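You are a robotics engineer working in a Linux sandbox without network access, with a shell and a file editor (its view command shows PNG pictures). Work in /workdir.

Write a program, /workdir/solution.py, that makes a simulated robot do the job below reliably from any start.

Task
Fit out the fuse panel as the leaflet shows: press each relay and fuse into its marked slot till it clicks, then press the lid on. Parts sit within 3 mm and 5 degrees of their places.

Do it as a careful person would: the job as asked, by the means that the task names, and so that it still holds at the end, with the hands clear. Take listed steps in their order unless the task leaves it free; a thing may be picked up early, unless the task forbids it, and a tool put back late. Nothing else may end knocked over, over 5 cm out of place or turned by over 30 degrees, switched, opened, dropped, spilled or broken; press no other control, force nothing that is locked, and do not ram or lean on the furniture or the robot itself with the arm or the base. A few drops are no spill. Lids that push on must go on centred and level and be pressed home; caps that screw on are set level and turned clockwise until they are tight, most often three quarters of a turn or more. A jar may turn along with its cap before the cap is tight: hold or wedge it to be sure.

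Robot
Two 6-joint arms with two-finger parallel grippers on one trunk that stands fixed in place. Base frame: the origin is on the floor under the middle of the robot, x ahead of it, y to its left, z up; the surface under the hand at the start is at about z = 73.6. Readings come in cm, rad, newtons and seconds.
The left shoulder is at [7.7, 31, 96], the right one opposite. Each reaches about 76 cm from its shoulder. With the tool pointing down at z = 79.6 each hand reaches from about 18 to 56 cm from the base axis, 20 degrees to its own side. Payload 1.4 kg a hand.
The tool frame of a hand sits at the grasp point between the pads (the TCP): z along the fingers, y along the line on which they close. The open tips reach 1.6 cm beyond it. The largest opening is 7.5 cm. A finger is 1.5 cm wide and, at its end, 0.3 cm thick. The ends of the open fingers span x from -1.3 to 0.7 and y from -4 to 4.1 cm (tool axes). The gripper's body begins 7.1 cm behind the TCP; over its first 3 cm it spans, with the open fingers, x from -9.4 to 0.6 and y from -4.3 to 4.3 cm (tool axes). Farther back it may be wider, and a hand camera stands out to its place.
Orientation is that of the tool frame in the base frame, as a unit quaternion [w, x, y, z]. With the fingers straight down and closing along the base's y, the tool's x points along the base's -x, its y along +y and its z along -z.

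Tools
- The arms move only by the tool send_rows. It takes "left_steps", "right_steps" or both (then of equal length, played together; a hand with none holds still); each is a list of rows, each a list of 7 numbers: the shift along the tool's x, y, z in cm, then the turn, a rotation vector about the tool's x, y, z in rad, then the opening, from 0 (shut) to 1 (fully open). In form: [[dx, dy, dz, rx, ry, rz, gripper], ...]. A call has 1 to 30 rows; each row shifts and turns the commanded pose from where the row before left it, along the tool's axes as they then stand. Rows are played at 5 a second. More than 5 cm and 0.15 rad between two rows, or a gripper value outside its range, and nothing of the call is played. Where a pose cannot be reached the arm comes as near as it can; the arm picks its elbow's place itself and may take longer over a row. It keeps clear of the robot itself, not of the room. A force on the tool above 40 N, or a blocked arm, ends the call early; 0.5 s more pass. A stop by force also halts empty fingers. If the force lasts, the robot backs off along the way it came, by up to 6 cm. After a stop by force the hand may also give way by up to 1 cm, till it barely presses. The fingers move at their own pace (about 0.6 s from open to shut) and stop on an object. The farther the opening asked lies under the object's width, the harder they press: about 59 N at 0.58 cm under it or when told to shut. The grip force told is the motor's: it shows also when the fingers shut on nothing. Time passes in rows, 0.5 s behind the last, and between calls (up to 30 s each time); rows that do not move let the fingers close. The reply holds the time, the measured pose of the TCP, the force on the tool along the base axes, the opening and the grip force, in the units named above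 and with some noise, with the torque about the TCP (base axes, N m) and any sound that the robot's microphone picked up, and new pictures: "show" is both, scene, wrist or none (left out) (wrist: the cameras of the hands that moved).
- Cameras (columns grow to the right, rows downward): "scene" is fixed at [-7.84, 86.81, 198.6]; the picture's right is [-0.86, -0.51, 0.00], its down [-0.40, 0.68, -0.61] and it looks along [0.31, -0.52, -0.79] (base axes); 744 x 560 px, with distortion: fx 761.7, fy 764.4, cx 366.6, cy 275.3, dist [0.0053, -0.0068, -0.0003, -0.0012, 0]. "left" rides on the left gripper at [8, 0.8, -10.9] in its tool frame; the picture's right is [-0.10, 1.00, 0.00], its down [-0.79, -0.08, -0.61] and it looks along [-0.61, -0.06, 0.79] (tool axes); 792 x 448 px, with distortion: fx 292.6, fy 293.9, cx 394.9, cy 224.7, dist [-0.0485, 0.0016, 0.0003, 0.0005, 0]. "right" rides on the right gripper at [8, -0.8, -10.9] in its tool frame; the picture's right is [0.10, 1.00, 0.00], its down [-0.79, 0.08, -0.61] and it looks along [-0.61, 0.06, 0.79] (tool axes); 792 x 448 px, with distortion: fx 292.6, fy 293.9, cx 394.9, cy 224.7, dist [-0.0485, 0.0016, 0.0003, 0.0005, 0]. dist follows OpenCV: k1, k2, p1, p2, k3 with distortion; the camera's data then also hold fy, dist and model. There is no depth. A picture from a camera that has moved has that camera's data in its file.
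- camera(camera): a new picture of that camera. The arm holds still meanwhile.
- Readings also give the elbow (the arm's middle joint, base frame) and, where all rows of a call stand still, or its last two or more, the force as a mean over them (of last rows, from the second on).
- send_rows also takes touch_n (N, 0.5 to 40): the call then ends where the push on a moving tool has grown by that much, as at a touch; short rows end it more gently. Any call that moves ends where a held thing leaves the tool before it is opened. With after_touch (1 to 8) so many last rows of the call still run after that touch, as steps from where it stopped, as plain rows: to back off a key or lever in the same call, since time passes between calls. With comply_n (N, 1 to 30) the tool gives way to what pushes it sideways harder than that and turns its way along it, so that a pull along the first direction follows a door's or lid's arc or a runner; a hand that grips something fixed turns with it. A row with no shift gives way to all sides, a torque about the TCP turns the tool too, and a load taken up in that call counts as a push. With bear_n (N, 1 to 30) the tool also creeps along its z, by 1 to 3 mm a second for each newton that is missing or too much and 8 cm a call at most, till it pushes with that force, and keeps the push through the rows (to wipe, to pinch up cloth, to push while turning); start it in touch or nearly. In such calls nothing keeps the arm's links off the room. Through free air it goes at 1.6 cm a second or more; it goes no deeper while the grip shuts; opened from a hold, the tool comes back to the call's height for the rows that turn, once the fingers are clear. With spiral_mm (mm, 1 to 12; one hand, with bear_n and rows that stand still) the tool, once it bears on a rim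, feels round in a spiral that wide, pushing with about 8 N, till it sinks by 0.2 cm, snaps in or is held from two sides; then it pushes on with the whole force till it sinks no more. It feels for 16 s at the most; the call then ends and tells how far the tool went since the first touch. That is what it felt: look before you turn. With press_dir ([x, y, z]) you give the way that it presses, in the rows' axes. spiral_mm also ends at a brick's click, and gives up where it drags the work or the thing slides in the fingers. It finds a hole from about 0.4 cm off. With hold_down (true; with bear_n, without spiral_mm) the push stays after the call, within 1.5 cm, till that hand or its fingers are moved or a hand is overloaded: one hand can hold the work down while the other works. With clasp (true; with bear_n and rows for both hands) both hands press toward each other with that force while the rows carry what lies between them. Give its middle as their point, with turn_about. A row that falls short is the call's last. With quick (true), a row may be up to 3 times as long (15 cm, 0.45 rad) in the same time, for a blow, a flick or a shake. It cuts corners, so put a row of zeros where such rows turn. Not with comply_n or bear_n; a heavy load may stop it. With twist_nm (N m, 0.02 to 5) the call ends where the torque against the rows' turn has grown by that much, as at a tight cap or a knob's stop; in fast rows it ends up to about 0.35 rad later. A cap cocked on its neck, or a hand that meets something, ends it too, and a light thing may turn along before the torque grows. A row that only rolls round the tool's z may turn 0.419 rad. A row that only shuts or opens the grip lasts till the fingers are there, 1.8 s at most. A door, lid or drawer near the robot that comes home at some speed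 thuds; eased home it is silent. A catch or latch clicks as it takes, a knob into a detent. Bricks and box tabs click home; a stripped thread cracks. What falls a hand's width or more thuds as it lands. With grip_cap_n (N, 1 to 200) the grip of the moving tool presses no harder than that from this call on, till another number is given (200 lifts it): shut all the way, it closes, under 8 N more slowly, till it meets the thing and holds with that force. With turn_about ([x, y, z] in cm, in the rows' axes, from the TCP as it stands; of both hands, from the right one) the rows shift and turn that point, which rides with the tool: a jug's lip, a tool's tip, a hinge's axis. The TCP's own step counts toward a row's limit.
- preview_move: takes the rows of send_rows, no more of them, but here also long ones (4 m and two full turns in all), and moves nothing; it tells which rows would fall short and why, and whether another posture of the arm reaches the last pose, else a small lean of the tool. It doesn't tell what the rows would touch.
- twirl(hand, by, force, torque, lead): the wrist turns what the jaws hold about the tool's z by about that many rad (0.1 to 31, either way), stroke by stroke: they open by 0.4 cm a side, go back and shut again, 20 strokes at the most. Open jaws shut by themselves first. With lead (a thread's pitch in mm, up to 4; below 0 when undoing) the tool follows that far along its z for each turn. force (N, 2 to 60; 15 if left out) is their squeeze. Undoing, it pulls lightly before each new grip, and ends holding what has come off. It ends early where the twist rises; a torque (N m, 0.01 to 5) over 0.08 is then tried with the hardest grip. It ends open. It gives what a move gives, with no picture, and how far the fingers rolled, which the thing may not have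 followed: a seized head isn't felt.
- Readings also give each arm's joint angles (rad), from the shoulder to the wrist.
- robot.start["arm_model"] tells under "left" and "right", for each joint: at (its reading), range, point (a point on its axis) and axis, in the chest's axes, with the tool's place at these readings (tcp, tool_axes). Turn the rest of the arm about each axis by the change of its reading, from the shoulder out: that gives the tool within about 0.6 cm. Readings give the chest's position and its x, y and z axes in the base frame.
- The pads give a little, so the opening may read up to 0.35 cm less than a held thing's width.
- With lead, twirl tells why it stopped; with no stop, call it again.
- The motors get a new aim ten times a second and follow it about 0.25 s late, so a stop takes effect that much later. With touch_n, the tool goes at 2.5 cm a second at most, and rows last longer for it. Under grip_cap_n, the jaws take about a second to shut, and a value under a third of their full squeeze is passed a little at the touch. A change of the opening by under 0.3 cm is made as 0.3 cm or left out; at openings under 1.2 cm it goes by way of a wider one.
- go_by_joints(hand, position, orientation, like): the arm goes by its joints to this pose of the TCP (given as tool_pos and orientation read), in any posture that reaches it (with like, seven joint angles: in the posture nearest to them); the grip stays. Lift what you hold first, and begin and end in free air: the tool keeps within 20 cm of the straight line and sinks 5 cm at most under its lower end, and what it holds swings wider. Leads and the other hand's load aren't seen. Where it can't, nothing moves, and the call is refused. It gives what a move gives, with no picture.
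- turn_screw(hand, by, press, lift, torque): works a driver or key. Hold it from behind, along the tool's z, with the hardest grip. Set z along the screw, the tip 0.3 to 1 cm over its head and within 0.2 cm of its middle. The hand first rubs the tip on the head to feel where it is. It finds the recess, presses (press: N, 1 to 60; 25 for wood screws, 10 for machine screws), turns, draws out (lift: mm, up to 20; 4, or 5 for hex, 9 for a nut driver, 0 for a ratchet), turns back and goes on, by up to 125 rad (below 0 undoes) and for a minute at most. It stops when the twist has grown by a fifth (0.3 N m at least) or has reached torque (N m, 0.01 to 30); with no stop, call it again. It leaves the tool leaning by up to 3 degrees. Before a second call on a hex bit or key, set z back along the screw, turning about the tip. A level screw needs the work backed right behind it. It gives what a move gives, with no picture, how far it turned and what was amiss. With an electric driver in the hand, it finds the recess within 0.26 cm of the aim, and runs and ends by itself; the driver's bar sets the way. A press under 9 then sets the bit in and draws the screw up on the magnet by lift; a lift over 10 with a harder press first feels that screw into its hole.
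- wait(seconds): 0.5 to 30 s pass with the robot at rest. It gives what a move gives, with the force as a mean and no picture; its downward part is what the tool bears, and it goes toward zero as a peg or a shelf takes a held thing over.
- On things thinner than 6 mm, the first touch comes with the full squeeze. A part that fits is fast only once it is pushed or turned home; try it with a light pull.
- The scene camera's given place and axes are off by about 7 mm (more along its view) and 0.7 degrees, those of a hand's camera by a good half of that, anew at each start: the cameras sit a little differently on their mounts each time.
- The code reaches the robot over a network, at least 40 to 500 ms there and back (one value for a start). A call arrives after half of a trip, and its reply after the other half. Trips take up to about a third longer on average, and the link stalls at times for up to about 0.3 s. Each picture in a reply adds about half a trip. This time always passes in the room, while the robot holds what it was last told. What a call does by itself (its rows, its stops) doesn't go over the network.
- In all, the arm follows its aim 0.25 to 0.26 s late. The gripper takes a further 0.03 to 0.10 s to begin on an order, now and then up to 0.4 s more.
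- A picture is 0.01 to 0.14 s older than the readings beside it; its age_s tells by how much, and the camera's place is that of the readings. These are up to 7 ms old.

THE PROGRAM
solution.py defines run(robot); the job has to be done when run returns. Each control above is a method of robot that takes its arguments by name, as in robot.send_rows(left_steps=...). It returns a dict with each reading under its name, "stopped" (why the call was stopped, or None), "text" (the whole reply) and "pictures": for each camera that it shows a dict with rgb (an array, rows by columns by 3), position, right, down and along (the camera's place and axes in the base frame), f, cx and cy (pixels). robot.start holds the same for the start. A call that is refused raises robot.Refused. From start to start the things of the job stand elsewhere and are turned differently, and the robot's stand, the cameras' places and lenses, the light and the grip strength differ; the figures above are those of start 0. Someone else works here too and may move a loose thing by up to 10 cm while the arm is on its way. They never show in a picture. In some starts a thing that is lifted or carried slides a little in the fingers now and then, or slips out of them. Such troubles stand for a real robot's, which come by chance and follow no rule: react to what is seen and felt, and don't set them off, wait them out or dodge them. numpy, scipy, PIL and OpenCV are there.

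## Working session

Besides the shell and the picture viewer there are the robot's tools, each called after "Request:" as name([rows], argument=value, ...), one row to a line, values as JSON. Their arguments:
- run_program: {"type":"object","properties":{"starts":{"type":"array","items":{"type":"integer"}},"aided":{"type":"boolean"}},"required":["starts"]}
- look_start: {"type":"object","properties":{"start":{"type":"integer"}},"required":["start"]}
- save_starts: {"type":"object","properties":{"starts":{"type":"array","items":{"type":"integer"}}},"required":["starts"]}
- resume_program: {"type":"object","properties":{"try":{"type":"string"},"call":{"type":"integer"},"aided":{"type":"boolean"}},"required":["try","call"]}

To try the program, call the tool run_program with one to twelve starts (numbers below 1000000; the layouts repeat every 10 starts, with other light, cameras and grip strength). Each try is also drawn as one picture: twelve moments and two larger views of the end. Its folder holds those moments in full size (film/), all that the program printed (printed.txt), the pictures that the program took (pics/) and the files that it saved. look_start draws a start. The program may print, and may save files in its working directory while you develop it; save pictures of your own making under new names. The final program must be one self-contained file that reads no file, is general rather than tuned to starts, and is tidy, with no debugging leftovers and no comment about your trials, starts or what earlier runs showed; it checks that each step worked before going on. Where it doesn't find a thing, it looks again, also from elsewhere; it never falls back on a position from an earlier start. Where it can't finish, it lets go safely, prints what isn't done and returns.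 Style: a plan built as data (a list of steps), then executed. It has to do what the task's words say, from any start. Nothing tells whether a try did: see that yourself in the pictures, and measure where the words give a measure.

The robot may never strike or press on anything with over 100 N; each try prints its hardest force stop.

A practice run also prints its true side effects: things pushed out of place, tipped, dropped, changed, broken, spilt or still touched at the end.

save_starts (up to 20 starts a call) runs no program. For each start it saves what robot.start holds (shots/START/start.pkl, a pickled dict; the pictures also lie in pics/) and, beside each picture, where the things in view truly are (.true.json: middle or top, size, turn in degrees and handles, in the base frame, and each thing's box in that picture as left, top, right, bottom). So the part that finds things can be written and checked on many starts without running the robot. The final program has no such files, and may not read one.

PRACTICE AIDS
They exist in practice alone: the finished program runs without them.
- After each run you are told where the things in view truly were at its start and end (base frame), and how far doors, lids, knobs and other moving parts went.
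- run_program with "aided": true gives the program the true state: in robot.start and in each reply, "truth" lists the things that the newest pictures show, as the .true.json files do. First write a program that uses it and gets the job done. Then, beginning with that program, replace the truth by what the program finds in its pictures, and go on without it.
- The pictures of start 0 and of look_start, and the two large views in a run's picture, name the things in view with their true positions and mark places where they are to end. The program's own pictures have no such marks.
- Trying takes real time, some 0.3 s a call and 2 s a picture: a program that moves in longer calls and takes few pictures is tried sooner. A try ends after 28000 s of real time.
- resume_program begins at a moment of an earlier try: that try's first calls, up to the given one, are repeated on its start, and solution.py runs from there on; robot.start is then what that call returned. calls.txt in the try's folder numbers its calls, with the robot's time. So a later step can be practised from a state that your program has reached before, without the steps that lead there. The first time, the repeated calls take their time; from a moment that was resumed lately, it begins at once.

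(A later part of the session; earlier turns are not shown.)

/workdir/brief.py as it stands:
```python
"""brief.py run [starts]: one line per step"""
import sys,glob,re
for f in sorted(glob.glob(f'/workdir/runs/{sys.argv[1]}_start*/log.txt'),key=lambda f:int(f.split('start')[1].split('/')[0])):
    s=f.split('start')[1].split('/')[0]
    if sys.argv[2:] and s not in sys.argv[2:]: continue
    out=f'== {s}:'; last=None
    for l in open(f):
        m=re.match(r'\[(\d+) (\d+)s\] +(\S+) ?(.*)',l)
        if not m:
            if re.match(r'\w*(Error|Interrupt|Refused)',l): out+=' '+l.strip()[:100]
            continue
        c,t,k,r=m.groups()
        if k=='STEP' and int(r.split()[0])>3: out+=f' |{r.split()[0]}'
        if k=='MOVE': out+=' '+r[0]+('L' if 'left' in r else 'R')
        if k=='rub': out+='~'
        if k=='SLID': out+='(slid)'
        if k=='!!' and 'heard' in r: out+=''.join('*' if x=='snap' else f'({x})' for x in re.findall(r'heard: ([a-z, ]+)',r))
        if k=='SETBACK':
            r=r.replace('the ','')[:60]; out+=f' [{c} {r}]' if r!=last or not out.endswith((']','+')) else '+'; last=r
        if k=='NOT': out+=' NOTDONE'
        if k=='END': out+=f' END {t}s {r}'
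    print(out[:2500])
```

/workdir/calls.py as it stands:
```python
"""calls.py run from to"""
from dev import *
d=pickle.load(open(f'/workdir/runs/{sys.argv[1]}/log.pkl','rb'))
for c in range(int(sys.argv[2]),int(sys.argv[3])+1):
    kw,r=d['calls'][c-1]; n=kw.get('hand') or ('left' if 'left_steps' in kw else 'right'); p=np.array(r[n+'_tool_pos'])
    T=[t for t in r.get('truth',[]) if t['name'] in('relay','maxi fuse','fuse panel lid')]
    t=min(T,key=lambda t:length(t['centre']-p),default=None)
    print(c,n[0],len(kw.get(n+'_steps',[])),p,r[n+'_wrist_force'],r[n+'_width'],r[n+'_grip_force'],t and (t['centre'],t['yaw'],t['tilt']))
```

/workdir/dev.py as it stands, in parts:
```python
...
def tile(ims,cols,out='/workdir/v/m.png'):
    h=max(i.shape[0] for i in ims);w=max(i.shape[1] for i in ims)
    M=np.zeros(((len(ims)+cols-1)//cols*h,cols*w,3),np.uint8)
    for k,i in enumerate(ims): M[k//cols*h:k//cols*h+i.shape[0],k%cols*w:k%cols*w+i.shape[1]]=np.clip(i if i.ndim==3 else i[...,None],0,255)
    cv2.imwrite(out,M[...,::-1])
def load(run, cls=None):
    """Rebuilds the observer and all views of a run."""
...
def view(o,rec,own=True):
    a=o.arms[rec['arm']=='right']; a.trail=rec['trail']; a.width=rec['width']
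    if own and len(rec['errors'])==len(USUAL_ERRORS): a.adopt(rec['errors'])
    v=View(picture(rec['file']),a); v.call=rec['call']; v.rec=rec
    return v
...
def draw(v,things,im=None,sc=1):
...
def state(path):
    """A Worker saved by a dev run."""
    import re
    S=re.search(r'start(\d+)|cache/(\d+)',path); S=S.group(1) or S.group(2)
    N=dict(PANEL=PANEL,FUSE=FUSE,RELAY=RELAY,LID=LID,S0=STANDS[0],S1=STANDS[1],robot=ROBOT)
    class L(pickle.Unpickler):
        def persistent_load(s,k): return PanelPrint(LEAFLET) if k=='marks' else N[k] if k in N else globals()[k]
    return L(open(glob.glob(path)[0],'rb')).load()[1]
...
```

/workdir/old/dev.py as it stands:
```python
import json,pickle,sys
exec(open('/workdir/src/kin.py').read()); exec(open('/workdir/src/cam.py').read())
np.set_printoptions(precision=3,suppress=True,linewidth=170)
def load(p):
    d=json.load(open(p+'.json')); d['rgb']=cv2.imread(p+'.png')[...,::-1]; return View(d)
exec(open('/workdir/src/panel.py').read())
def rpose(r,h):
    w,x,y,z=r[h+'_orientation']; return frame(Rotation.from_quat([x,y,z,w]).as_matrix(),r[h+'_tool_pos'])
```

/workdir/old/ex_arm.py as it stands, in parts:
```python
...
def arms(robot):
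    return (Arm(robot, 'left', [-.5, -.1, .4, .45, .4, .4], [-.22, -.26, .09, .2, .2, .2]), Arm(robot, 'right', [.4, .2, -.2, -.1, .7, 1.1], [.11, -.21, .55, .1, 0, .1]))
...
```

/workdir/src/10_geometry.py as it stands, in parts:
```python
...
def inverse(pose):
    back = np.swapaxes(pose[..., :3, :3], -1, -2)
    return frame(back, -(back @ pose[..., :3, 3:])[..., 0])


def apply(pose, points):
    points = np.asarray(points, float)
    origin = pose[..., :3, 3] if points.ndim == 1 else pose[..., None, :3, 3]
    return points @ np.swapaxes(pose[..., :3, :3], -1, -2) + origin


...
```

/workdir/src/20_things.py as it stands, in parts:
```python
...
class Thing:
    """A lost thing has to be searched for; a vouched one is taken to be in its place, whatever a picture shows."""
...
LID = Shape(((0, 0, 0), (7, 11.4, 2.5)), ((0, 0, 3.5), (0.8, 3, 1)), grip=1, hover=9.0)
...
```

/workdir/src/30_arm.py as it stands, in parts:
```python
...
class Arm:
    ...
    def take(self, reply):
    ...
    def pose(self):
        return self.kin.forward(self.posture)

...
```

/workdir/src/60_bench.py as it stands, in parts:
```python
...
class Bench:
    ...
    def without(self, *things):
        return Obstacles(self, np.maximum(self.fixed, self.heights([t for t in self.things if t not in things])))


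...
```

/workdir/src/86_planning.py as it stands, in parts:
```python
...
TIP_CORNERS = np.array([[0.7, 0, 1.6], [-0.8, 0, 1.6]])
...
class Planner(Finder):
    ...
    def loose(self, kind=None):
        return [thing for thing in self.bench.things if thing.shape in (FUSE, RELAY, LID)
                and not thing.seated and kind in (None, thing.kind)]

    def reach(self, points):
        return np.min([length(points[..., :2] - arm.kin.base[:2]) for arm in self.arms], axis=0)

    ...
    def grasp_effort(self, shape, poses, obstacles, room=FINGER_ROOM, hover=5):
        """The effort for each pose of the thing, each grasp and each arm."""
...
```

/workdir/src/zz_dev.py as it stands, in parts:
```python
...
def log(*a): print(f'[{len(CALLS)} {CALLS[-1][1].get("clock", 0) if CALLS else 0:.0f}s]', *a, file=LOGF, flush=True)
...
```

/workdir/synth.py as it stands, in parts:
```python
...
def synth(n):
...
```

```bash
cd /workdir && python3 brief.py 036 | cut -c1-900; grep -E "MOVE|SETBACK|STEP|NOT DONE" runs/036_start57/log.txt | cut -c1-150 | head -60
```

```text
== 8: |4 cR dL [22 30 A is not where it was] dL [37 30 A is not where it was] dL sR [55 lid is not where it was] sR sR sR sR sR sR sR sR sR sR sR sR sR sR sR sR sR sR sR sR sR sR sR sR sR sR sR sR sR sR sR sR sR sR sR sR sR sR sR sR sR sR sR sR sR sR sR sR sR sR sR sR sR sR sR [510 lid is not where it was] |5 cL cL fL~* |6 cL cL fL~* |7 cR cR fR~* |8 cR cR fR~* [687 right arm stopped: stopped in row 3 (right hand): arm was bl] |9 cR fR~* [722 right arm stopped: stopped in row 3 (right hand): arm was bl] |10 cL fL~* |11 cR fL~* |12 cL cR rL dL dL fL~* |13 [881 it is out of sight or reach] NOTDONE |14 cL rL dL dL cL fR~* |15 cL cR fR~* [1020 it is out of sight or reach] NOTDONE |16 dL dL cL cL fL~* |17 dL cL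 fR~* |18 rL dL [1148 left arm stopped: stopped in row 15 (left hand): force on to] dL [1152 50 A is not where it was] dL dL dL cL fR~* |19 rL dL dL fL~* |13 fR~* |15 |20 fR~* |21 END 3
== 12: |4 dL [14 40 A is not where it was] dL dL dL [47 50 A is not where it was] dL dL dL dL dL dL dL cR rL dL [175 30 A is not where it was] dL [189 30 A is not where it was] dL dL sL sL sL sL sL sL sL sL sL sL sL sL sL sL sL sL sL dL [353 20 A is not where it was] sL sL sL cL sL sL sL sL sL sL sL sL sL sL sL sL sL sL sL sL sL sL sL sL sL [559 20 A is not where it was] |5 cR fL~* [594 left arm stopped: stopped in row 3 (left hand): arm was bloc] |6 dR cR cR fL~* |7 cR cR fL~* [696 left arm stopped: stopped in row 3 (left hand): arm was bloc] |8 cR cR fR~* [743 right arm stopped: stopped in row 3 (right hand): arm was bl] |9 cR cR fR~* |10 cR fL~* |11 cL fL~* |12 fL~* |13 cL [875 something keeps fingers from 40 A] dL dL dL [910 40 A is not where it was] dL dL cL fR~* |14 rR dR cR fR~* |15 cR fL~* |16 cL fL~* |17 cL fR~* |18 sL sL sL sL sL sL sL sL sL sL sL sL sL sL sL sL sL sL sL sL [12
== 15: |4 dL dL [60 30 A is not where it was] dL [74 30 A is not where it was] dR dR dR dL |5 cR fL~* |6 cL cL fL~* |7 cL(slid) fL~* |8 cR(slid) cR fL~* |9 cL cR fL~* |10 cR fL~* |11 cR fL~* |12 fL~* |13 cL fL~* |14 cL fL~* |15 fL~* |16 cL fL~* |17 cL fL~* |18 cL fL~* |19 cL fL~* |20 fR~~~ [643 lid does not go in] pR cR fL~* |21 END 1912s real 1816 cpu 157 MB 368
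== 57: |4 dL [10 30 A is not where it was] dL dL cL sR sR sR sR sR sR sR sR sR sR sR sR sR sR sR sR sR sR sR sR sR sR sR sR sR sR sR sR sR sR sR sR sR sR sR sR sR sR sR sR sR sR sR sR sR sR sR sR sR sR sR sR sR sR sR sR [525 30 A is not where it was] |5 cR fL~* [558 left arm stopped: stopped in row 3 (left hand): arm was bloc] |6 cR cR cR cL fL~* |7 cL cR cL fL~* |8 cL cR fR~* [732 right arm stopped: stopped in row 3 (right hand): arm was bl] |9 cR cR cR fR~* [791 right arm stopped: stopped in row 3 (right hand): arm was bl] |10 fL~* |11 cL fL~* |12 cL fR~* |13 cL fR~* |14 cL fR~* |15 fR~* |16 cL fL~* |17 cL fR~* |18 sR sR sR sR sR [1057 it is out of sight or reach] NOTDONE |19 cL fR~* [1088 right arm stopped: stopped in row 3 (right hand): arm was bl] |18 [1092 it is out of sight or reach] NOTDONE |21 END 3320s real 2831 cpu 446 MB 319
== 100: |4 cR dL dR |5 cR fR~* |6 cR cR fR~* |7 cR cR fR~* |8 cR cR fR~* |9 cR cR fR~* |10 cR fR~* |11 fR~* |12 cL fR~* |13 cL fR~* |14 cR fR~* |15 cL fL~* |16 cL fR~* |17 cL fR~* |18 cL fR~* |19 cL fR~* |20 fR~ [611 right arm stopped: stopped in row 3 (right hand): arm was bl] pR* |21 END 1510s real 1520 cpu 136 MB 378
== 101: |4 dL dL dR dR dL |5 cR fR~* |6 cR fR~* |7 cR fR~* |8 fR~* |9 cR fR~* |10 fR~* |11 cR fR~* |12 cR fR~* |13 cL fR~* |14 cL fR~* |15 fL~* |16 cL fL~* |17 cL fL~* |18 cL fR~* |19 fL~* |20 fR~* |21 END 1324s real 1331 cpu 114 MB 355
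== 103: |4 dL dL dL cR dL |5 cR fR~* |6 cR fR~* |7 fR~* |8 cR fR~* |9 cR fR~* |10 cL fR~* |11 cL fR~* |12 fR~* |13 cL fR~* |14 cL fR~* |15 fL~* |16 cL fL~* |17 cL fL~* |18 fL~* |19 cL fR~* [520 right arm stopped: out of reach] |20 fR~* |21 END 1329s real 1358 cpu 124 MB 367
== 104: |4 dL [52 20 A is not where it was] dL dL [78 FAN is not where it was] dL [94 FAN is not where it was] dL |5 cL fL~* |6 cL fL~* |7 cL fL~* |8 cL cL fL~* |9 cL cL fL~* |10 cL fL~* fL(pop)~* |11 cL fL~ [371 left arm stopped: out of reach] pL* |12 fL~ [402 left arm stopped: out of reach] pL* |13 cL fL~* |14 cL fL~* |15 cL fL~* fL(pop)~* |16 cL fL~ [560 left arm stopped: out of reach] pL* fL(pop)~* |17 cL fL~ [628 left arm stopped: out of reach] pL* |18 cL fL~ [670 left arm stopped: out of reach] pL* |19 cL fL~* |20 fL~* |21 END 1726s real 1686 cpu 145 MB 368
== 106: |4 dL [41 20 A is not where it was] cR dR cR dL dL |5 cR fR~* |6 cR fR~* |7 cR fR~* |8 fR~* |9 cR fR~* |10 fR~* |11 fR~* |12 cL fR~* |13 cR fR~* |14 cL fR~* |15 cR fL~* |16 fR~* |17 cL fR~* |18 cL fR~ [500 right arm stopped: out of reach] pR* |19 cR fR~* |20 fR~* |21 END 1368s real 1343 cpu 121 MB 366
== 109: |4 cL(slid) dL |5 cR fL~* |6 cL fL(slid) fL(slid) fL~* |7 cR fL(slid) fL~* |8 cL fR~* |9 cL fR~* |10 fL~* |11 cL fR~* |12 cL fR~* |13 cL fR~* |14 cL fR~* |15 cR fL~* |16 fL~* |17 cL fR~* |18 cL fR~* |19 cL fR~* |20 fR(slid)(slid) cR fL~* |21 END 1562s real 1533 cpu 132 MB 385
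[0 0s] STEP 4 bring the parts within reach
[0 0s] MOVE drag 30 A left 8.6 lean 20 20  [69.72 47.96 75.3 ] [56.2  51.59 75.3 ] rest 0
[10 29s] SETBACK the 30 A is not where it was
[15 43s] MOVE drag 30 A left 8.1 lean 37 37  [65.   49.25 75.3 ] [51.47 52.87 75.3 ] rest 0
[24 71s] MOVE drag 50 A left 8.9 lean 25 25 X [74.96 41.46 75.3 ] [62.84 48.46 75.3 ] rest 0
[33 98s] MOVE carry 20 A left 5.6 lean 40 40  [70.37 21.2  75.3 ] [40.  -2.  75.3] rest 0
[46 123s] MOVE shove lid right 11.5 lean 35 35 X [ 78.84 -31.68  77.35] [ 75.94 -26.66  77.35] rest 0
[55 158s] MOVE shove lid right 9.6 lean 35 35 X [ 79.11 -30.85  77.35] [ 74.96 -23.66  77.35] rest 0
[63 193s] MOVE shove lid right 9.8 lean 35 35 X [ 79.18 -29.6   77.35] [ 75.03 -22.41  77.35] rest 0
[72 226s] MOVE shove lid right 12.3 lean 35 35 X [ 79.37 -28.17  77.35] [ 75.27 -24.07  77.35] rest 0
[80 256s] MOVE shove lid right 8.6 lean 35 35 X [ 78.89 -27.63  77.35] [ 74.78 -23.53  77.35] rest 0
[89 292s] MOVE shove lid right 9.3 lean 35 35 X [ 79.04 -27.47  77.35] [ 74.94 -23.37  77.35] rest 0
[97 326s] MOVE shove lid right 8.7 lean 35 35 X [ 78.85 -27.    77.35] [ 74.75 -22.9   77.35] rest 0
[106 360s] MOVE shove lid right 8.8 lean 35 35 X [ 78.95 -26.96  77.35] [ 74.85 -22.86  77.35] rest 0
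[115 397s] MOVE shove lid right 8.6 lean 35 35 X [ 78.89 -26.72  77.35] [ 74.79 -22.62  77.35] rest 0
[124 430s] MOVE shove lid right 8.7 lean 35 35 X [ 78.86 -26.59  77.35] [ 74.76 -22.49  77.35] rest 0
[132 460s] MOVE shove lid right 8.0 lean 35 35 X [ 78.62 -26.45  77.35] [ 74.52 -22.34  77.35] rest 0
[140 492s] MOVE shove lid right 8.8 lean 35 35 X [ 78.91 -26.64  77.35] [ 74.81 -22.54  77.35] rest 0
[149 527s] MOVE shove lid right 14.8 lean 35 35 X [ 78.83 -26.29  77.35] [ 76.14 -23.6   77.35] rest 0
[157 560s] MOVE shove lid right 13.8 lean 35 35 X [ 78.57 -25.96  77.35] [ 75.89 -23.27  77.35] rest 0
[166 595s] MOVE shove lid right 13.2 lean 35 35 X [ 78.58 -26.1   77.35] [ 75.89 -23.41  77.35] rest 0
[175 626s] MOVE shove lid right 12.4 lean 35 35 X [ 78.5  -25.75  77.35] [ 75.81 -23.07  77.35] rest 0
[183 660s] MOVE shove lid right 11.3 lean 35 35 X [ 78.46 -25.72  77.35] [ 75.77 -23.03  77.35] rest 0
[192 691s] MOVE shove lid right 11.2 lean 35 35 X [ 78.48 -25.45  77.35] [ 75.79 -22.77  77.35] rest 0
[200 722s] MOVE shove lid right 10.6 lean 35 35 X [ 78.37 -25.4   77.35] [ 75.68 -22.71  77.35] rest 0
[209 758s] MOVE shove lid right 11.5 lean 35 35 X [ 78.46 -25.38  77.35] [ 75.77 -22.69  77.35] rest 0
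[218 792s] MOVE shove lid right 10.1 lean 35 35 X [ 78.29 -25.37  77.35] [ 75.6  -22.68  77.35] rest 0
[227 823s] MOVE shove lid right 10.8 lean 35 35 X [ 78.4  -25.28  77.35] [ 75.71 -22.59  77.35] rest 0
[236 857s] MOVE shove lid right 10.2 lean 35 35 X [ 78.29 -24.9   77.35] [ 75.6  -22.21  77.35] rest 0
[245 890s] MOVE shove lid right 10.6 lean 35 35 X [ 78.35 -25.36  77.35] [ 75.66 -22.67  77.35] rest 0
[253 918s] MOVE shove lid right 9.8 lean 35 35 X [ 78.29 -25.02  77.35] [ 75.6  -22.33  77.35] rest 0
[261 948s] MOVE shove lid right 10.1 lean 35 35 X [ 78.29 -25.27  77.35] [ 75.6  -22.58  77.35] rest 0
[269 980s] MOVE shove lid right 9.6 lean 35 35 X [ 78.26 -25.22  77.35] [ 75.58 -22.53  77.35] rest 0
[277 1013s] MOVE shove lid right 10.8 lean 35 35 X [ 78.32 -25.    77.35] [ 75.64 -22.31  77.35] rest 0
[285 1042s] MOVE shove lid right 9.2 lean 35 35 X [ 78.11 -25.03  77.35] [ 75.43 -22.35  77.35] rest 0
[293 1070s] MOVE shove lid right 9.9 lean 35 35 X [ 78.28 -24.87  77.35] [ 75.6  -22.19  77.35] rest 0
[301 1099s] MOVE shove lid right 11.2 lean 35 35 X [ 77.94 -24.56  77.35] [ 76.04 -21.26  77.35] rest 0
[309 1128s] MOVE shove lid right 14.1 lean 35 35 X [ 78.08 -24.06  77.35] [ 76.45 -22.44  77.35] rest 0
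[317 1158s] MOVE shove lid right 14.0 lean 35 35 X [ 77.73 -23.46  77.35] [ 76.1  -21.83  77.35] rest 0
[325 1190s] MOVE shove lid right 14.1 lean 35 35 X [ 78.   -23.96  77.35] [ 76.37 -22.33  77.35] rest 0
[333 1220s] MOVE shove lid right 14.1 lean 35 35 X [ 77.9  -23.87  77.35] [ 76.28 -22.24  77.35] rest 0
[341 1249s] MOVE shove lid right 14.1 lean 35 35 X [ 77.85 -23.77  77.35] [ 76.23 -22.14  77.35] rest 0
[350 1283s] MOVE shove lid right 14.2 lean 35 35 X [ 78.09 -23.71  77.35] [ 76.46 -22.08  77.35] rest 0
[359 1316s] MOVE shove lid right 14.1 lean 35 35 X [ 77.99 -23.79  77.35] [ 76.36 -22.16  77.35] rest 0
[369 1356s] MOVE shove lid right 14.1 lean 35 35 X [ 78.04 -24.    77.35] [ 76.41 -22.37  77.35] rest 0
[378 1390s] MOVE shove lid right 14.2 lean 35 35 X [ 78.08 -23.67  77.35] [ 76.45 -22.05  77.35] rest 0
[387 1420s] MOVE shove lid right 14.0 lean 35 35 X [ 77.82 -23.55  77.35] [ 76.19 -21.92  77.35] rest 0
[396 1452s] MOVE shove lid right 14.1 lean 35 35 X [ 78.06 -23.53  77.35] [ 76.43 -21.9   77.35] rest 0
[406 1486s] MOVE shove lid right 14.2 lean 35 35 X [ 78.07 -23.7   77.35] [ 76.45 -22.07  77.35] rest 0
[415 1517s] MOVE shove lid right 14.2 lean 35 35 X [ 77.99 -23.5   77.35] [ 76.37 -21.88  77.35] rest 0
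[423 1547s] MOVE shove lid right 14.1 lean 35 35 X [ 77.93 -23.46  77.35] [ 76.3  -21.83  77.35] rest 0
[432 1578s] MOVE shove lid right 14.1 lean 35 35 X [ 77.92 -23.35  77.35] [ 76.29 -21.73  77.35] rest 0
[440 1608s] MOVE shove lid right 14.1 lean 35 35 X [ 78.   -23.57  77.35] [ 76.37 -21.94  77.35] rest 0
[449 1644s] MOVE shove lid right 14.0 lean 35 35 X [ 77.88 -23.34  77.35] [ 76.25 -21.71  77.35] rest 0
[458 1680s] MOVE shove lid right 14.1 lean 35 35 X [ 77.86 -23.47  77.35] [ 76.23 -21.85  77.35] rest 0
[467 1715s] MOVE shove lid right 14.0 lean 35 35 X [ 77.76 -23.6   77.35] [ 76.14 -21.97  77.35] rest 0
[476 1748s] MOVE shove lid right 14.0 lean 35 35 X [ 77.94 -23.53  77.35] [ 76.31 -21.9   77.35] rest 0
[485 1782s] MOVE shove lid right 14.1 lean 35 35 X [ 77.87 -23.66  77.35] [ 76.24 -22.04  77.35] rest 0
[494 1816s] MOVE shove lid right 14.1 lean 35 35 X [ 77.91 -23.4   77.35] [ 76.28 -21.77  77.35] rest 0
[503 1850s] MOVE shove lid right 14.1 lean 35 35 X [ 77.99 -23.1   77.35] [ 76.36 -21.47  77.35] rest 0
```

```bash
cd /workdir && python3 calls.py 036_start57 46 73 | cut -c1-230; cat src/30_arm.py | sed -n 105,274p
```

```text
46 l 6 [39.45 -1.45 81.96] [-0.6, 0.1, -1.1] 4.18 0.1 None
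47 l 21 [ 19.93  47.95 102.23] [3.0, 1.3, 1.6] 4.18 0.1 None
48 r 25 [ 79.61 -36.12  84.53] [-4.8, -0.2, 0.5] 0.0 41.9 None
49 r 0 [ 79.61 -36.09  84.48] [-16.4, 1.1, 2.2] 0.0 42.2 None
50 r 7 [ 80.13 -35.19  81.89] [-11.1, 0.0, 1.2] 0.0 42.7 None
51 r 20 [ 76.67 -30.55  80.6 ] [3.6, -0.7, -1.0] 0.0 42.4 None
52 r 6 [ 76.6  -30.63  85.5 ] [3.0, -0.5, -2.2] 0.0 42.5 None
53 r 14 [ 61.87 -39.06  90.73] [2.5, -0.6, -0.2] 7.44 0.0 None
54 r 21 [ 50.01 -26.    88.06] [1.7, 1.5, -1.2] 7.44 0.1 None
55 r 8 [ 42.1  -36.91  95.57] [2.7, 1.8, 0.2] 7.44 0.0 None
56 r 30 [ 79.93 -35.22  84.9 ] [5.1, -0.1, 0.4] 0.0 43.3 None
57 r 0 [ 79.88 -35.25  84.85] [1.5, -0.1, 0.8] 0.0 43.3 None
58 r 7 [ 80.35 -34.77  82.11] [-3.6, 0.4, 1.0] 0.0 42.6 None
59 r 24 [ 75.78 -28.03  80.61] [2.7, -0.8, -1.2] 0.0 42.8 None
60 r 6 [ 75.75 -28.07  85.44] [-0.2, -0.2, -1.0] 0.0 42.9 None
61 r 14 [ 60.69 -31.52  88.83] [0.5, -0.3, -1.0] 7.5 0.0 None
62 r 14 [ 55.79 -27.99  97.13] [-1.2, -0.2, -0.3] 7.5 0.1 None
63 r 28 [ 51.08 -37.92  95.33] [2.7, -0.2, 0.5] 7.5 0.0 None
64 r 30 [ 79.87 -33.63  84.94] [-2.3, -0.2, 0.3] 0.0 39.5 None
65 r 1 [ 79.87 -33.63  84.95] [-1.4, 0.3, 0.4] 0.0 39.6 None
66 r 0 [ 80.03 -33.57  84.78] [-15.6, 1.3, 2.2] 0.0 39.8 None
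67 r 7 [ 80.44 -33.66  81.9 ] [7.4, -0.8, -2.3] 0.0 40.0 None
68 r 23 [ 75.93 -26.8   80.6 ] [2.3, 0.8, -0.8] 0.0 40.4 None
69 r 6 [ 75.95 -26.86  85.54] [-1.6, -1.2, -0.9] 0.0 39.5 None
70 r 14 [ 65.37 -32.2   86.09] [4.6, 0.1, 0.2] 7.45 0.2 None
71 r 9 [ 55.16 -45.36  95.15] [-9.3, 1.9, -3.1] 7.45 0.1 None
72 r 16 [ 45.   -28.84  95.47] [2.2, 0.5, -1.0] 7.45 0.1 None
73 r 15 [ 80.28 -32.44  84.64] [-1.2, -0.8, 0.9] 0.0 45.1 None
                       [-0.4, 1.6, -6.4, 1.6], [-4.4, 1.3, -6.2, 1.3], [-8.4, 1, -6.1, 1.1]])
    finger[:, 1] += opening / 2
    body = [[x, y, -8.5, 1.9] for x in (-7.6, -4.4, -1.2) for y in (-3, 0, 3)]
    return np.vstack([finger, finger * [1, -1, 1, 1], body,
                      grid([-8.6], [-3.6, 3.6], [-7.6], [1.3]), [[-4.4, 0, -12.5, 3.6], [4, 0, -11.5, 1.5], [8.6, 0, -11.7, 2.3]]])


class Arm:
    """Moves one arm by its joints, and knows how its readings differ from the truth."""

    def __init__(self, robot, name, chest):
        start = robot.start
        self.robot, self.name = robot, name
        self.kin = Kinematics(start["arm_model"][name], chest)
        self.nominal_mount = inverse(self.kin.home) @ camera_pose(start["pictures"][name])
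        self.adopt(USUAL_ERRORS)
        self.joints = self.command = self.kin.rest
        self.trail, self.clicked, self.adrift = np.zeros(6), False, False
        self.take(start)
        self.opening = min(self.width, FULL_OPENING)
        self.load = self.hold = self.imprint = None

    def adopt(self, errors):
        self.errors = errors
        self.mount = nudge(self.nominal_mount, errors[6:12])

    def take(self, reply):
        joints = self.kin.from_readings(reply[f"{self.name}_joint angles"])
        miss = reply[f"{self.name}_tool_pos"] - self.kin.forward(joints)[:3, 3]
        joints = joints + np.linalg.pinv(self.kin.jacobian(joints)) @ miss
        self.trail = np.clip(self.trail + (joints - self.joints) / JOINT_PLAY, -1, 1)
        self.joints, self.reply = joints, reply
        self.width = reply[f"{self.name}_width"]
        for sound in re.findall("snap|pop", " ".join(re.findall("heard.*", reply.get("text", "")))):
            self.clicked = sound == "snap"

    def misreading(self, joints, trail, errors):
        """What those errors add to the joints' readings."""
        weight = self.kin.gravity(joints + errors[:6])
        pulled = np.tanh(weight / 0.1)
        play = errors[18:24] * (pulled - (1 - np.abs(pulled)) * trail)
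        return errors[:6] + errors[12:18] * weight + play + self.kin.turns_for(joints, errors[24:])

    def camera(self, joints, trail, errors):
        return self.kin.forward(joints + self.misreading(joints, trail, errors)) @ nudge(self.nominal_mount, errors[6:12])

    @property
    def posture(self):
        return self.joints + self.misreading(self.joints, self.trail, self.errors)

    @property
    def pose(self):
        return self.kin.forward(self.posture)

    def reading_at(self, posture, rounds=8):
        joints = posture - self.errors[:6]
        for _ in range(rounds):
            joints = posture - self.misreading(joints, self.trail, self.errors)
        return joints

    def margin(self, postures):
        """How far the joints are from their ends, and the arm from its full stretch, both truly and as read."""
        joints, bent = postures.copy(), postures[..., 2] > self.kin.low[2]
        joints[bent] = self.reading_at(postures[bent], 2)
        stretch = 0.6 * (np.minimum(joints, postures)[..., 2] ** 2 - self.kin.low[2] ** 2)
        return np.minimum(np.minimum(joints - self.kin.low, self.kin.high - joints).min(axis=-1), stretch)

    def balls(self, postures, opening):
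        """The centres and radii of balls that fill the hand and the arm."""
        tool, points, axes = self.kin.chain(postures)
        hand = hand_balls(opening)
        shares = np.array([[0.5, 0.5, 0, 0], [0.25, 0.75, 0, 0], [0, 1, 0, 0], [0, 0.7, 0.3, 0],
                           [0, 0.35, 0.65, 0], [0, 0, 1, 0], [0, 0, 0, 1]])
        motor = points[..., 4:5, :] + 5.5 * axes[..., 4:5, :]
        centres = np.concatenate([apply(tool, hand[:, :3]), motor, shares @ points[..., 1:5, :]], axis=-2)
        return centres, np.append(hand[:, 3], [3.8, 4, 4, 5, 5, 4.5, 4.5, 4])

    def play(self, commands, **options):
        """Sends joint commands as rows, splitting those that are too long."""
        way = np.vstack([self.command, self.kin.within(commands, 0.01)])
        poses = self.kin.forward(way)
        splits = 1 + (length(difference(poses[:-1], poses[1:]).reshape(-1, 2, 3)) / [4.5, 0.14]).max(axis=1).astype(int)
        commands = np.vstack([np.linspace(a, b, n + 1)[1:] for a, b, n in zip(way, way[1:], splits)])
        for first in range(0, len(commands), 30):
            batch = commands[first:first + 30]
            poses = self.kin.forward(np.vstack([self.command, batch]))
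            rows = [[*step.round(6).tolist(), self.opening / FULL_OPENING] for step in difference(poses[:-1], poses[1:])]
            last = first + 30 >= len(commands)
            try:
                self.take(self.robot.send_rows(**{f"{self.name}_steps": rows}, **(options if last else {})))
            except self.robot.Refused as refusal:
                raise Setback(f"the {self.name} arm refused a move") from refusal
            self.command = batch[-1]
            text, stopped = self.reply["text"], self.reply["stopped"]
            if stopped or "out of reach" in text:
                self.command, self.adrift = self.joints, True
                self.anchor()
                raise Setback(f"the {self.name} arm stopped: {stopped or 'out of reach'}")

    def anchor(self):
        """Rows count from a pose that is not told, drifts, and jumps at a stop. This sets it to the present command."""
        pose = self.kin.forward(self.command)
        quaternion = np.roll(Rotation.from_matrix(pose[:3, :3]).as_quat(), 1)
        with suppress(self.robot.Refused):
            self.take(self.robot.go_by_joints(hand=self.name, position=pose[:3, 3].tolist(), orientation=quaternion.tolist(),
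                                              like=list(self.reply[f"{self.name}_joint angles"])))
            self.adrift = False

    def follow(self, commands, speed=1.0, still=0, **options):
        """Runs through the commands, easing in and out."""
        corners = np.array([self.command, *commands])
        way = np.vstack([np.linspace(a, b, 8, endpoint=False) for a, b in zip(corners, corners[1:])] + [corners[-1]])
        poses = self.kin.forward(way)
        steps = difference(poses[:-1], poses[1:])
        rows = np.max([length(steps[:, :3]) / 3.8, length(steps[:, 3:]) / 0.135,
                       np.abs(np.diff(way, axis=0)).max(axis=1) / 0.16], axis=0) / speed
        done = np.append(0, np.cumsum(rows + 1e-9))
        count = int(np.ceil(done[-1] + min(2.6, 3.2 * np.sqrt(done[-1]))))
        pace = np.minimum(np.minimum(np.arange(count) + 1, np.arange(count)[::-1] + 0.3), 3)
        marks = np.cumsum(pace) / pace.sum() * done[-1]
        timed = np.transpose([np.interp(marks, done, joint) for joint in way.T])
        self.play([*timed, *[corners[-1]] * still], **options)

    def aim(self, pose):
        return self.reading_at(self.kin.solve(pose))

    def slide(self, pose, speed=0.5, **options):
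        """Goes straight to a near pose, leading each joint by its slack."""
        here = self.pose
        commands = self.aim(nudge(here, np.outer(np.linspace(0.25, 1, 4), difference(here, pose))))
        way = np.clip((commands[-1] - self.joints) / 0.002, -1, 1)
        resting = np.clip(self.command - self.joints, -0.6 * JOINT_SLACK, 0.6 * JOINT_SLACK)
        self.follow(commands + JOINT_SLACK * way + (1 - np.abs(way)) * resting, speed, **options)

    def strain(self, posture, force, point):
        """The torques that a push at a point of the tool takes, and how far the readings run ahead under them."""
        torque, weight = self.kin.jacobian(posture, point).T @ force / 100, self.kin.gravity(posture)
        return torque, JOINT_FLEX * torque + JOINT_PLAY * (np.tanh(weight / 0.1) - np.tanh((weight - torque) / 0.1))

    def pushing(self, pose, force, point=FINGERTIP):
        """The command under which the soft joints, at that pose, push with that force."""
        posture = self.kin.solve(pose)
        torque, ahead = self.strain(posture, force, point)
        return self.reading_at(posture + ahead + torque / JOINT_GAINS)

    def pose_under(self, force, point=FINGERTIP):
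        return self.kin.forward(self.posture - self.strain(self.posture, force, point)[1])

    def ramp(self, *legs, **options):
        """Goes evenly through (command, rows) legs."""
        commands = [self.command]
        for command, rows in legs:
            commands += list(np.linspace(commands[-1], command, rows + 1)[1:])
        self.play(commands[1:], **options)

    def stroke(self, poses, forces, point=FINGERTIP):
        """Bears on something with those forces and moves along the poses, one to a row."""
        postures = self.kin.solve(poses)
        leads = JOINT_SLACK * np.clip(np.diff(postures, axis=0, prepend=postures[:1]) / 0.0015, -1, 1)
        commands = np.array([self.pushing(pose, force, point) for pose, force in zip(poses, np.broadcast_to(forces, (len(poses), 3)))])
        self.ramp((commands[0], 3), *((command, 1) for command in (commands + leads)[1:]), (commands[-1], 2))

    def set_opening(self, opening, **options):
        self.opening = float(min(opening, FULL_OPENING))
        self.play([self.command], **options)

    def look(self):
        if self.name not in self.reply["pictures"]:
            self.play([self.command], show="wrist")
        return View(self.reply["pictures"][self.name], self)
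```

```bash
cd /workdir && cat > /tmp/a.py <<'E'
from dev import *
W=state('runs/036_start57/state4_*.pkl')
d=pickle.load(open('runs/036_start57/log.pkl','rb'))
a=W.arms[1]
recs=[r for r in d['views'] if r['call'] in (48,56,64,65)]
for c in (48,49,50,51,56,58,59,66,67,68):
    a.take(d['calls'][c-1][1])
    r=[r for r in recs if r['call']<=c][-1]
    lid=[t for t in r['things'] if t[0]=='lid'][0][2]
    T=inverse(lid)@a.pose
    print(c,'tips',apply(T,TIP_CORNERS).ravel(),'z',T[:3,2],'x',T[:3,0],a.joints)
print(lid)
o=load('036_start57'); o.arms=W.arms
ims=[]
for r in o.d['views']:
    if r['call'] in (48,56,54,61):
        v=view(o,r,False); lid=[t for t in r['things'] if t[0]=='lid'][0][2]
        ims.append(draw(v,[Thing('lid',LID,lid)]))
tile(ims,2)
E
python3 - < /tmp/a.py
```

```text
48 tips [ 0.14 -4.46  6.64 -0.72 -5.58  7.12] z [ 0.6  -0.66 -0.45] x [ 0.58  0.75 -0.32] [-0.06  1.4   0.3   0.4  -0.34  1.38]
49 tips [ 0.14 -4.46  6.57 -0.72 -5.59  7.05] z [ 0.6  -0.66 -0.45] x [ 0.58  0.75 -0.32] [-0.06  1.4   0.29  0.4  -0.34  1.38]
50 tips [ 0.97 -3.94  3.63  0.16 -5.1   4.12] z [ 0.64 -0.63 -0.45] x [ 0.54  0.78 -0.32] [-0.06  1.49  0.22  0.37 -0.29  1.35]
51 tips [-0.62  1.45  3.02 -1.48  0.32  3.51] z [ 0.6  -0.66 -0.46] x [ 0.58  0.75 -0.32] [ 0.03  1.26  0.73  0.13 -0.41  1.43]
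56 tips [ 0.22 -4.28  6.95 -0.51 -5.5   7.43] z [ 0.68 -0.58 -0.45] x [ 0.48  0.81 -0.32] [-0.08  1.4   0.28  0.39 -0.21  1.31]
58 tips [ 0.89 -3.97  3.64  0.23 -5.22  4.12] z [ 0.71 -0.55 -0.45] x [ 0.44  0.84 -0.32] [-0.09  1.51  0.18  0.37 -0.15  1.28]
59 tips [-0.96  3.65  3.05 -1.69  2.43  3.53] z [ 0.68 -0.58 -0.46] x [ 0.48  0.82 -0.32] [ 0.04  1.21  0.84  0.06 -0.31  1.37]
66 tips [ 0.38 -3.92  6.8  -0.35 -5.14  7.3 ] z [ 0.68 -0.59 -0.45] x [ 0.48  0.81 -0.33] [-0.05  1.4   0.28  0.39 -0.23  1.31]
67 tips [ 0.82 -4.12  3.43  0.15 -5.37  3.92] z [ 0.7  -0.56 -0.44] x [ 0.45  0.83 -0.33] [-0.06  1.52  0.18  0.37 -0.18  1.29]
68 tips [-0.88  3.59  3.03 -1.61  2.37  3.51] z [ 0.67 -0.59 -0.46] x [ 0.49  0.81 -0.32] [ 0.06  1.22  0.82  0.07 -0.33  1.39]
[[  0.92  -0.4    0.    79.18]
 [  0.4    0.92   0.   -29.6 ]
 [  0.     0.     1.    77.35]
 [  0.     0.     0.     1.  ]]
```

View /workdir/v/m.png

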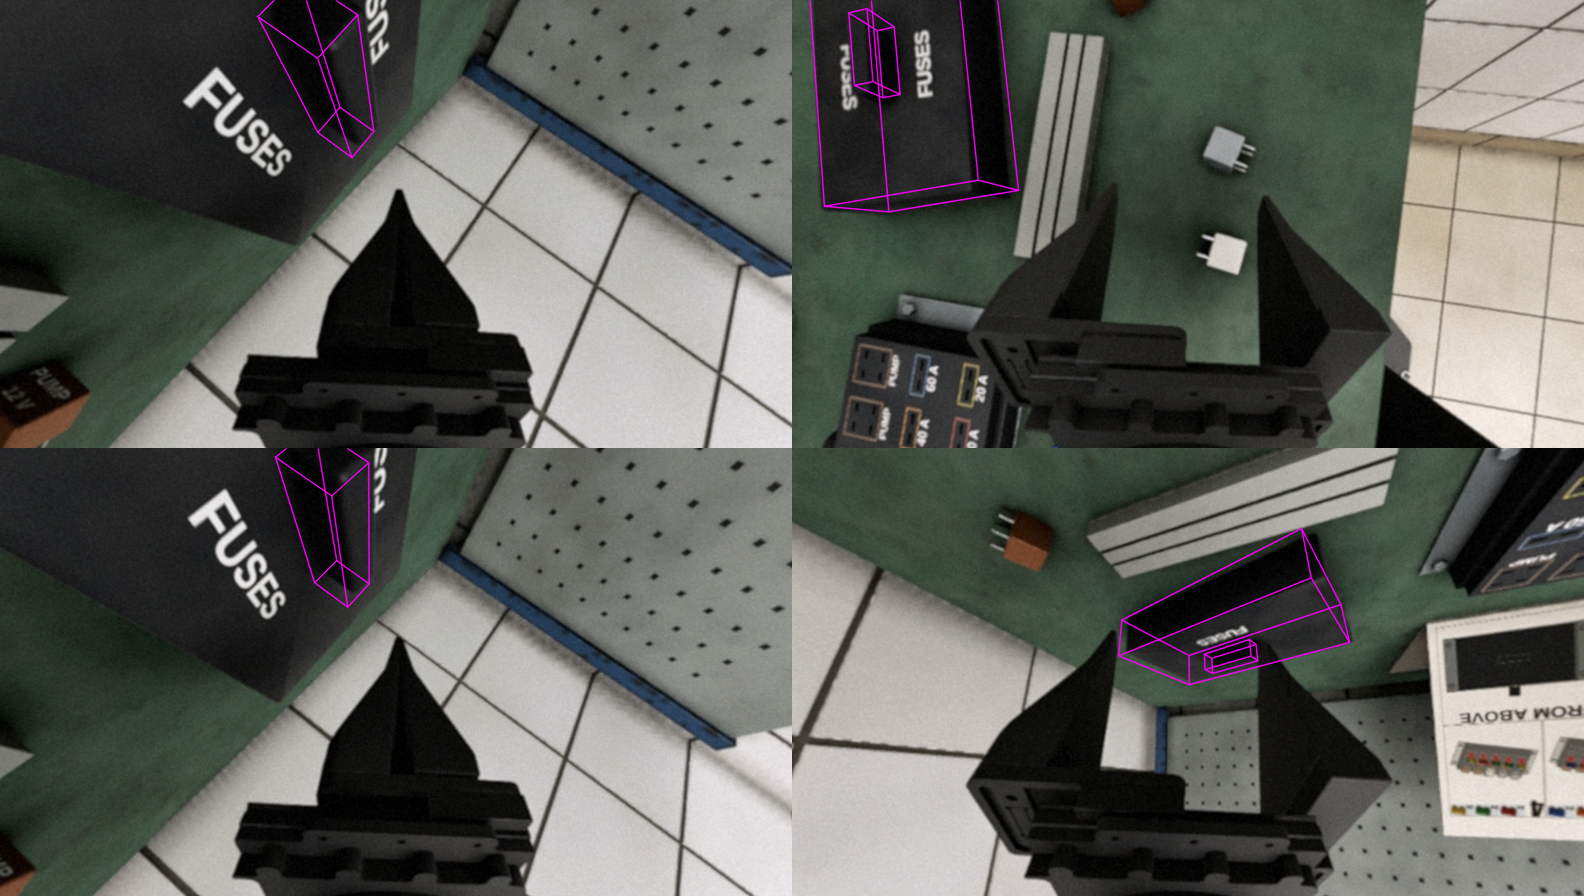

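```bash
cd /workdir && cat synth.py; ls cache; cat src/60_bench.py | sed -n 1,135p
```

```text
"""synthetic Worker states for saved shots, by moving a cached state of the same layout"""
from dev import *
REF={0:0,1:11,2:2,3:3,4:14,5:5,6:16,7:7,8:18,9:9}
def parts(n):
    T={}
    for f in glob.glob(f'/workdir/shots/{n}/pics/*.true.json'):
        for t in json.load(open(f))['things']:
            if t['name'] in('relay','maxi fuse','fuse panel lid'): T[(t['name'],*t['centre'])]=t
    P=np.array([true_pose(t)[0] for t in T.values()]); return P[:,0]+1j*P[:,1],min(t['foot_top_z'][0] for t in T.values())
def placement(n,W):
    p,level=parts(n); Q=np.array([t.place for t in W.bench.things[3:]]); c=Q[:,0]+1j*Q[:,1]; best=(9e9,)
    for i,j in product(range(len(c)),repeat=2):
        for k,l in ((0,-1),(1,-2),(3,-3)):
            if i!=j and abs(abs(c[i]-c[j])-abs(p[k]-p[l]))<.6:
                a=(p[k]-p[l])/(c[i]-c[j]); a/=abs(a); b=p[k]-a*c[i]; e=np.minimum(np.abs((a*c+b)[:,None]-p).min(0),2).mean()
                if e<best[0]: best=e,a,b
    e,a,b=best; assert e<.7,(n,e); return level_pose(np.angle(a),[b.real,b.imag,level-W.bench.level])
def synth(n):
    R=state(f'cache/{REF[n%10]}.pkl'); M=placement(n,R); W=Worker(shot(n)); b=W.bench
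    b.things=R.bench.things; W.panel=R.panel; b.level=R.bench.level+M[2,3]
    for t in b.things: t.pose=M@t.pose; t.lost=False
    rect=lambda x,y:fill_hull(blank_map(),cells(apply(W.panel.pose,grid(x,y,[0]))),1)>0
    b.top=rect([-40,48],[-64,64]); A=np.column_stack([M[:2,:2],cells(apply(M,[*MAP_ORIGIN,0]))])
    tall=(cv2.warpAffine((R.bench.fixed==TALL).astype(np.uint8),A,MAP_SIZE)>0)&rect([17,48],[-35,35]); b.bare=b.top&~tall
    room=fill_hull(blank_map(),np.vstack([np.argwhere(b.top)[:,::-1],cells(b.robot_outline)]),1)>0
    b.inland=distance_to((fill_hull(blank_map(),cells(apply(b.chest,CORNERS*PLATE_HALF)),1)>0)|~b.top)
    b.fixed=np.where(room,tall*TALL,WALL).astype(np.float32); W.choose_parking(); W.views=[]; return W
if __name__=='__main__':
    for L in range(10):
        R=state(f'cache/{REF[L]}.pkl'); C=[]
        for n in range(L,100,10):
            M=placement(n,R); P=M@R.panel.pose; v=np.array([*P[:2,3],np.degrees(rotvec(P)[2])])
            far=sorted(round(min(length(apply(M,t.place)[:2]-[6,y]) for y in(30,-30))) for t in R.bench.things if t.small)[-3:]
            for c in C:
                if length(c[0]-v)<3: c[1].append(n); break
            else: C.append((v,[n],far))
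        print(' | '.join(f"{c[1][0]}x{len(c[1])} {c[0].round().astype(int)} {c[2]}" for c in C))
100.pkl
101.pkl
103.pkl
104.pkl
106.pkl
109.pkl
12.pkl
15.pkl
16.pkl
22.pkl
43.pkl
57.pkl
79.pkl
8.pkl
# ---------------------------------------------------------------- the bench

CELL = 0.25
MAP_ORIGIN = np.array([-45.0, -115.0])
MAP_SIZE = (640, 920)
TALL, WALL = 32.0, 200.0
PLATE_CENTRE, PLATE_HALF = np.array([0, 0, -12.2]), np.array([17.7, 45.7, 2.4])


def disc(radius):
    return cv2.getStructuringElement(cv2.MORPH_ELLIPSE, (2 * round(radius / CELL) + 1,) * 2)


def opened(mask, radius):
    return cv2.morphologyEx(mask.astype(np.uint8), cv2.MORPH_OPEN, disc(radius)) > 0


def distance_to(mask):
    return np.minimum(cv2.distanceTransform((~mask).astype(np.uint8), cv2.DIST_L2, 5) * CELL, 99)


def cells(points):
    return (np.asarray(points)[..., :2] - MAP_ORIGIN) / CELL


def look_up(chart, points):
    index = np.clip(cells(points) + 0.5, 0, np.array(MAP_SIZE) - 1).astype(np.int32)
    return chart[index[..., 1], index[..., 0]]


def blank_map():
    return np.zeros(MAP_SIZE[::-1], np.float32)


class Bench:
    """What is known of the bench top: its level, where it is bare, and the things on it."""

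    def __init__(self, level, chest, hands):
        self.level, self.chest, self.things = level, chest, []
        self.robot_outline = np.vstack([apply(chest, CORNERS * (PLATE_HALF + 6)), *hands])
        self.top = self.bare = blank_map() > 0
        self.fixed = self.inland = blank_map()

    def from_above(self, view, image, height=0.0):
        to_world = np.array([[CELL, 0, MAP_ORIGIN[0]], [0, CELL, MAP_ORIGIN[1]], [0, 0, self.level + height], [0, 0, 1]])
        return view.from_above(image, to_world, MAP_SIZE)

    def sharpness(self, view, height=0.0):
        """How many of the view's pixels fall on each square cm at that height; none do behind large things."""
        x, y = (MAP_ORIGIN[i] + CELL * np.arange(MAP_SIZE[i], dtype=np.float32) - view.pose[i, 3] for i in (0, 1))
        above = view.pose[2, 3] - self.level - height
        density = view.lens[0, 0] ** 2 * above / (np.add.outer(y ** 2, x ** 2) + above ** 2) ** 1.5
        density, eye = np.clip(density, 0, 150).astype(np.float32), view.pose[:3, 3]
        for thing in self.things:
            rays = apply(thing.pose, thing.shape.corners[0, 1::2]) - eye
            if not (thing.small or thing.lost) and 1 < -rays[0, 2] < above:
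                fill_hull(density, cells(eye + [rays, rays * above / -rays[0, 2]]), 0)
        return density * self.from_above(view, cv2.erode(view.clear, np.ones((9, 9))), height)

    def chart(self, views):
        """Marks as bare what any view shows as bench, and as tall what no known thing explains."""
        votes = sum(self.from_above(view, cv2.erode(benchness(view.rgb), np.ones((2, 2)))) * self.sharpness(view) for view in views)
        count, labels, stats, _ = cv2.connectedComponentsWithStats(opened(votes > 4, 1).astype(np.uint8))
        if count < 2:
            raise Setback("the bench is not in sight")
        areas = stats[1:, cv2.CC_STAT_AREA]
        outline = np.argwhere(np.isin(labels, 1 + np.flatnonzero(areas > 0.15 * areas.max())))[:, ::-1]
        self.top = fill_hull(blank_map(), outline, 1) > 0
        self.bare = self.top & (votes > 4)
        room = fill_hull(blank_map(), np.vstack([outline, cells(self.robot_outline)]), 1) > 0
        plate = fill_hull(blank_map(), cells(apply(self.chest, CORNERS * PLATE_HALF)), 1) > 0
        self.inland = distance_to(plate | ~self.top)
        unknown = self.top & ~self.bare & (distance_to(plate) > 6) & (distance_to(self.heights(self.things) > 0) > 1.5)
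        self.fixed = np.where(room, np.where(opened(unknown, 2.5), TALL, 0), WALL).astype(np.float32)

    def overlay(self, views, kind, heights):
        """How much each place looks like the kind of thing at all of those heights, over all views."""
        total, weights = blank_map(), blank_map() + 20
        for view in views:
            weight, alike = np.min([self.sharpness(view, height) for height in heights], axis=0) ** 1.5, likeness(view, kind)
            total += weight * np.min([self.from_above(view, alike, height) for height in heights], axis=0)
            weights += weight
        return total / weights

    def over(self, poses, height):
        """The poses raised by that height; near the robot's plate, which overhangs the bench, on a slant away from it."""
        local, core = (inverse(self.chest) @ poses)[..., :3, 3], PLATE_HALF - 3
        away = (local - np.clip(local, -core, core)) * [1, 1, 0] @ self.chest[:3, :3].T
        return shifted(raised(poses, height), unit(away) * np.clip(7.5 - length(away), 0, height)[..., None])

    def heights(self, things):
        boxes = [box for thing in things for box in apply(thing.pose, thing.shape.corners)]
        chart = blank_map()
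        for box in sorted(boxes, key=lambda box: box[:, 2].max()):
            fill_hull(chart, cells(box), box[:, 2].max() - self.level)
        return chart

    def without(self, *things):
        return Obstacles(self, np.maximum(self.fixed, self.heights([t for t in self.things if t not in things])))


class Obstacles:
    """Tells how far points are from the things on the bench and from the robot's trunk."""

    STEPS = np.array([1.05, 1.9, 2.9, 4.1, 5.1, 7.1, 10, TALL, WALL], np.float32)

    def __init__(self, bench, heights):
        self.bench = bench
        self.flat = np.stack([distance_to(heights > low) for low in (0, *self.STEPS[:-1])], axis=-1)

    def distance(self, points):
        flat = look_up(self.flat, points)
        above = (points[..., 2:] - self.bench.level).astype(np.float32) - self.STEPS
        return np.where(flat > 0, np.hypot(flat, np.maximum(above, 0)), np.maximum(above, -2)).min(axis=-1)

    def trunk_distance(self, points):
        local = apply(inverse(self.bench.chest), points)
        beyond = np.abs(local - PLATE_CENTRE) - PLATE_HALF
        plate = length(np.maximum(beyond, 0)) + np.minimum(beyond.max(axis=-1), 0)
        x, y, z = np.moveaxis(local, -1, 0)
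        shoulders = np.sqrt((x - 6) ** 2 + (np.abs(y) - 30) ** 2 + (z - np.clip(z, -8, 1)) ** 2) - 7.4
        return np.minimum(np.minimum(plate, shoulders), np.hypot(x + 2, y) - 6)

    def clearance(self, arm, postures, opening, other=None):
        """The least room between the arm and anything but the bench top."""
        centres, radii = arm.balls(postures, opening)
        room = (self.distance(centres) - radii).min(axis=-1)
        trunk = self.trunk_distance(centres) - np.clip(radii + 0.4, 2, 3.9)
        trunk[..., -7:-4] = 9
        room = np.minimum(room, trunk.min(axis=-1))
        if other is not None:
            big = radii > 1.55
            for centre, radius in zip(*other):
                room = np.minimum(room, (length(centres[..., big, :] - centre) - radii[big]).min(axis=-1) - radius)
        return room
```

```bash
cd /workdir && sed -i 's/^REF=.*/REF={0:100,1:101,2:22,3:103,4:104,5:15,6:106,7:57,8:8,9:109}/' synth.py && cat > /tmp/a.py <<'E'
from synth import *
from multiprocessing import Pool
cv2.setNumThreads(1)
def f(n):
    try: W=synth(n)
    except AssertionError as e: return f'{n}: {e}'
    lid=W.loose('lid')[0]; ob=W.bench.without(lid)
    e=W.grasp_effort(LID,lid.pose[None],ob)[0]
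    e2=W.grasp_effort(LID,lid.pose[None],W.bench.without(*W.loose()))[0]
    return f'{n}: reach {W.reach(lid.place):.1f} e {e.min():.1f} n{np.isfinite(e).sum()} | {e2.min():.1f}'
with Pool(2) as p:
    for s in p.map(f,[0,20,11,2,3,43,83,14,64,4,5,15,45,6,16,7,18,9,19,79,57,12,8,28,80,1]): print(s)
E
python3 - < /tmp/a.py
```

```text
0: reach 65.4 e 0.8 n5 | 0.7
20: reach 72.7 e 2.7 n1 | 2.6
11: reach 58.4 e 0.1 n9 | 0.1
2: reach 57.8 e 0.1 n7 | 0.1
3: reach 50.6 e 0.1 n22 | 0.1
43: reach 55.3 e 0.1 n8 | 0.1
83: reach 58.8 e 0.2 n9 | 0.2
14: reach 73.0 e inf n0 | inf
64: reach 68.2 e 1.1 n3 | 1.0
4: reach 72.0 e 1.5 n2 | 1.5
5: reach 47.7 e 0.1 n26 | 0.1
15: reach 54.2 e 0.1 n8 | 0.1
45: reach 55.2 e 0.1 n12 | 0.1
6: reach 58.9 e 0.1 n7 | 0.1
16: reach 59.7 e 0.2 n7 | 0.2
7: reach 57.2 e 0.2 n9 | 0.2
18: reach 51.8 e 0.1 n8 | 0.1
9: reach 68.8 e 1.3 n2 | 1.3
19: reach 73.3 e inf n0 | inf
79: reach 61.3 e 0.2 n8 | 0.2
57: reach 72.9 e inf n0 | inf
12: reach 72.9 e 3.2 n2 | 3.2
8: reach 66.7 e 0.4 n4 | 0.4
28: reach 67.8 e 0.5 n3 | 0.5
80: reach 68.6 e 1.0 n3 | 0.9
1: reach 44.9 e 0.1 n27 | 0.1
```

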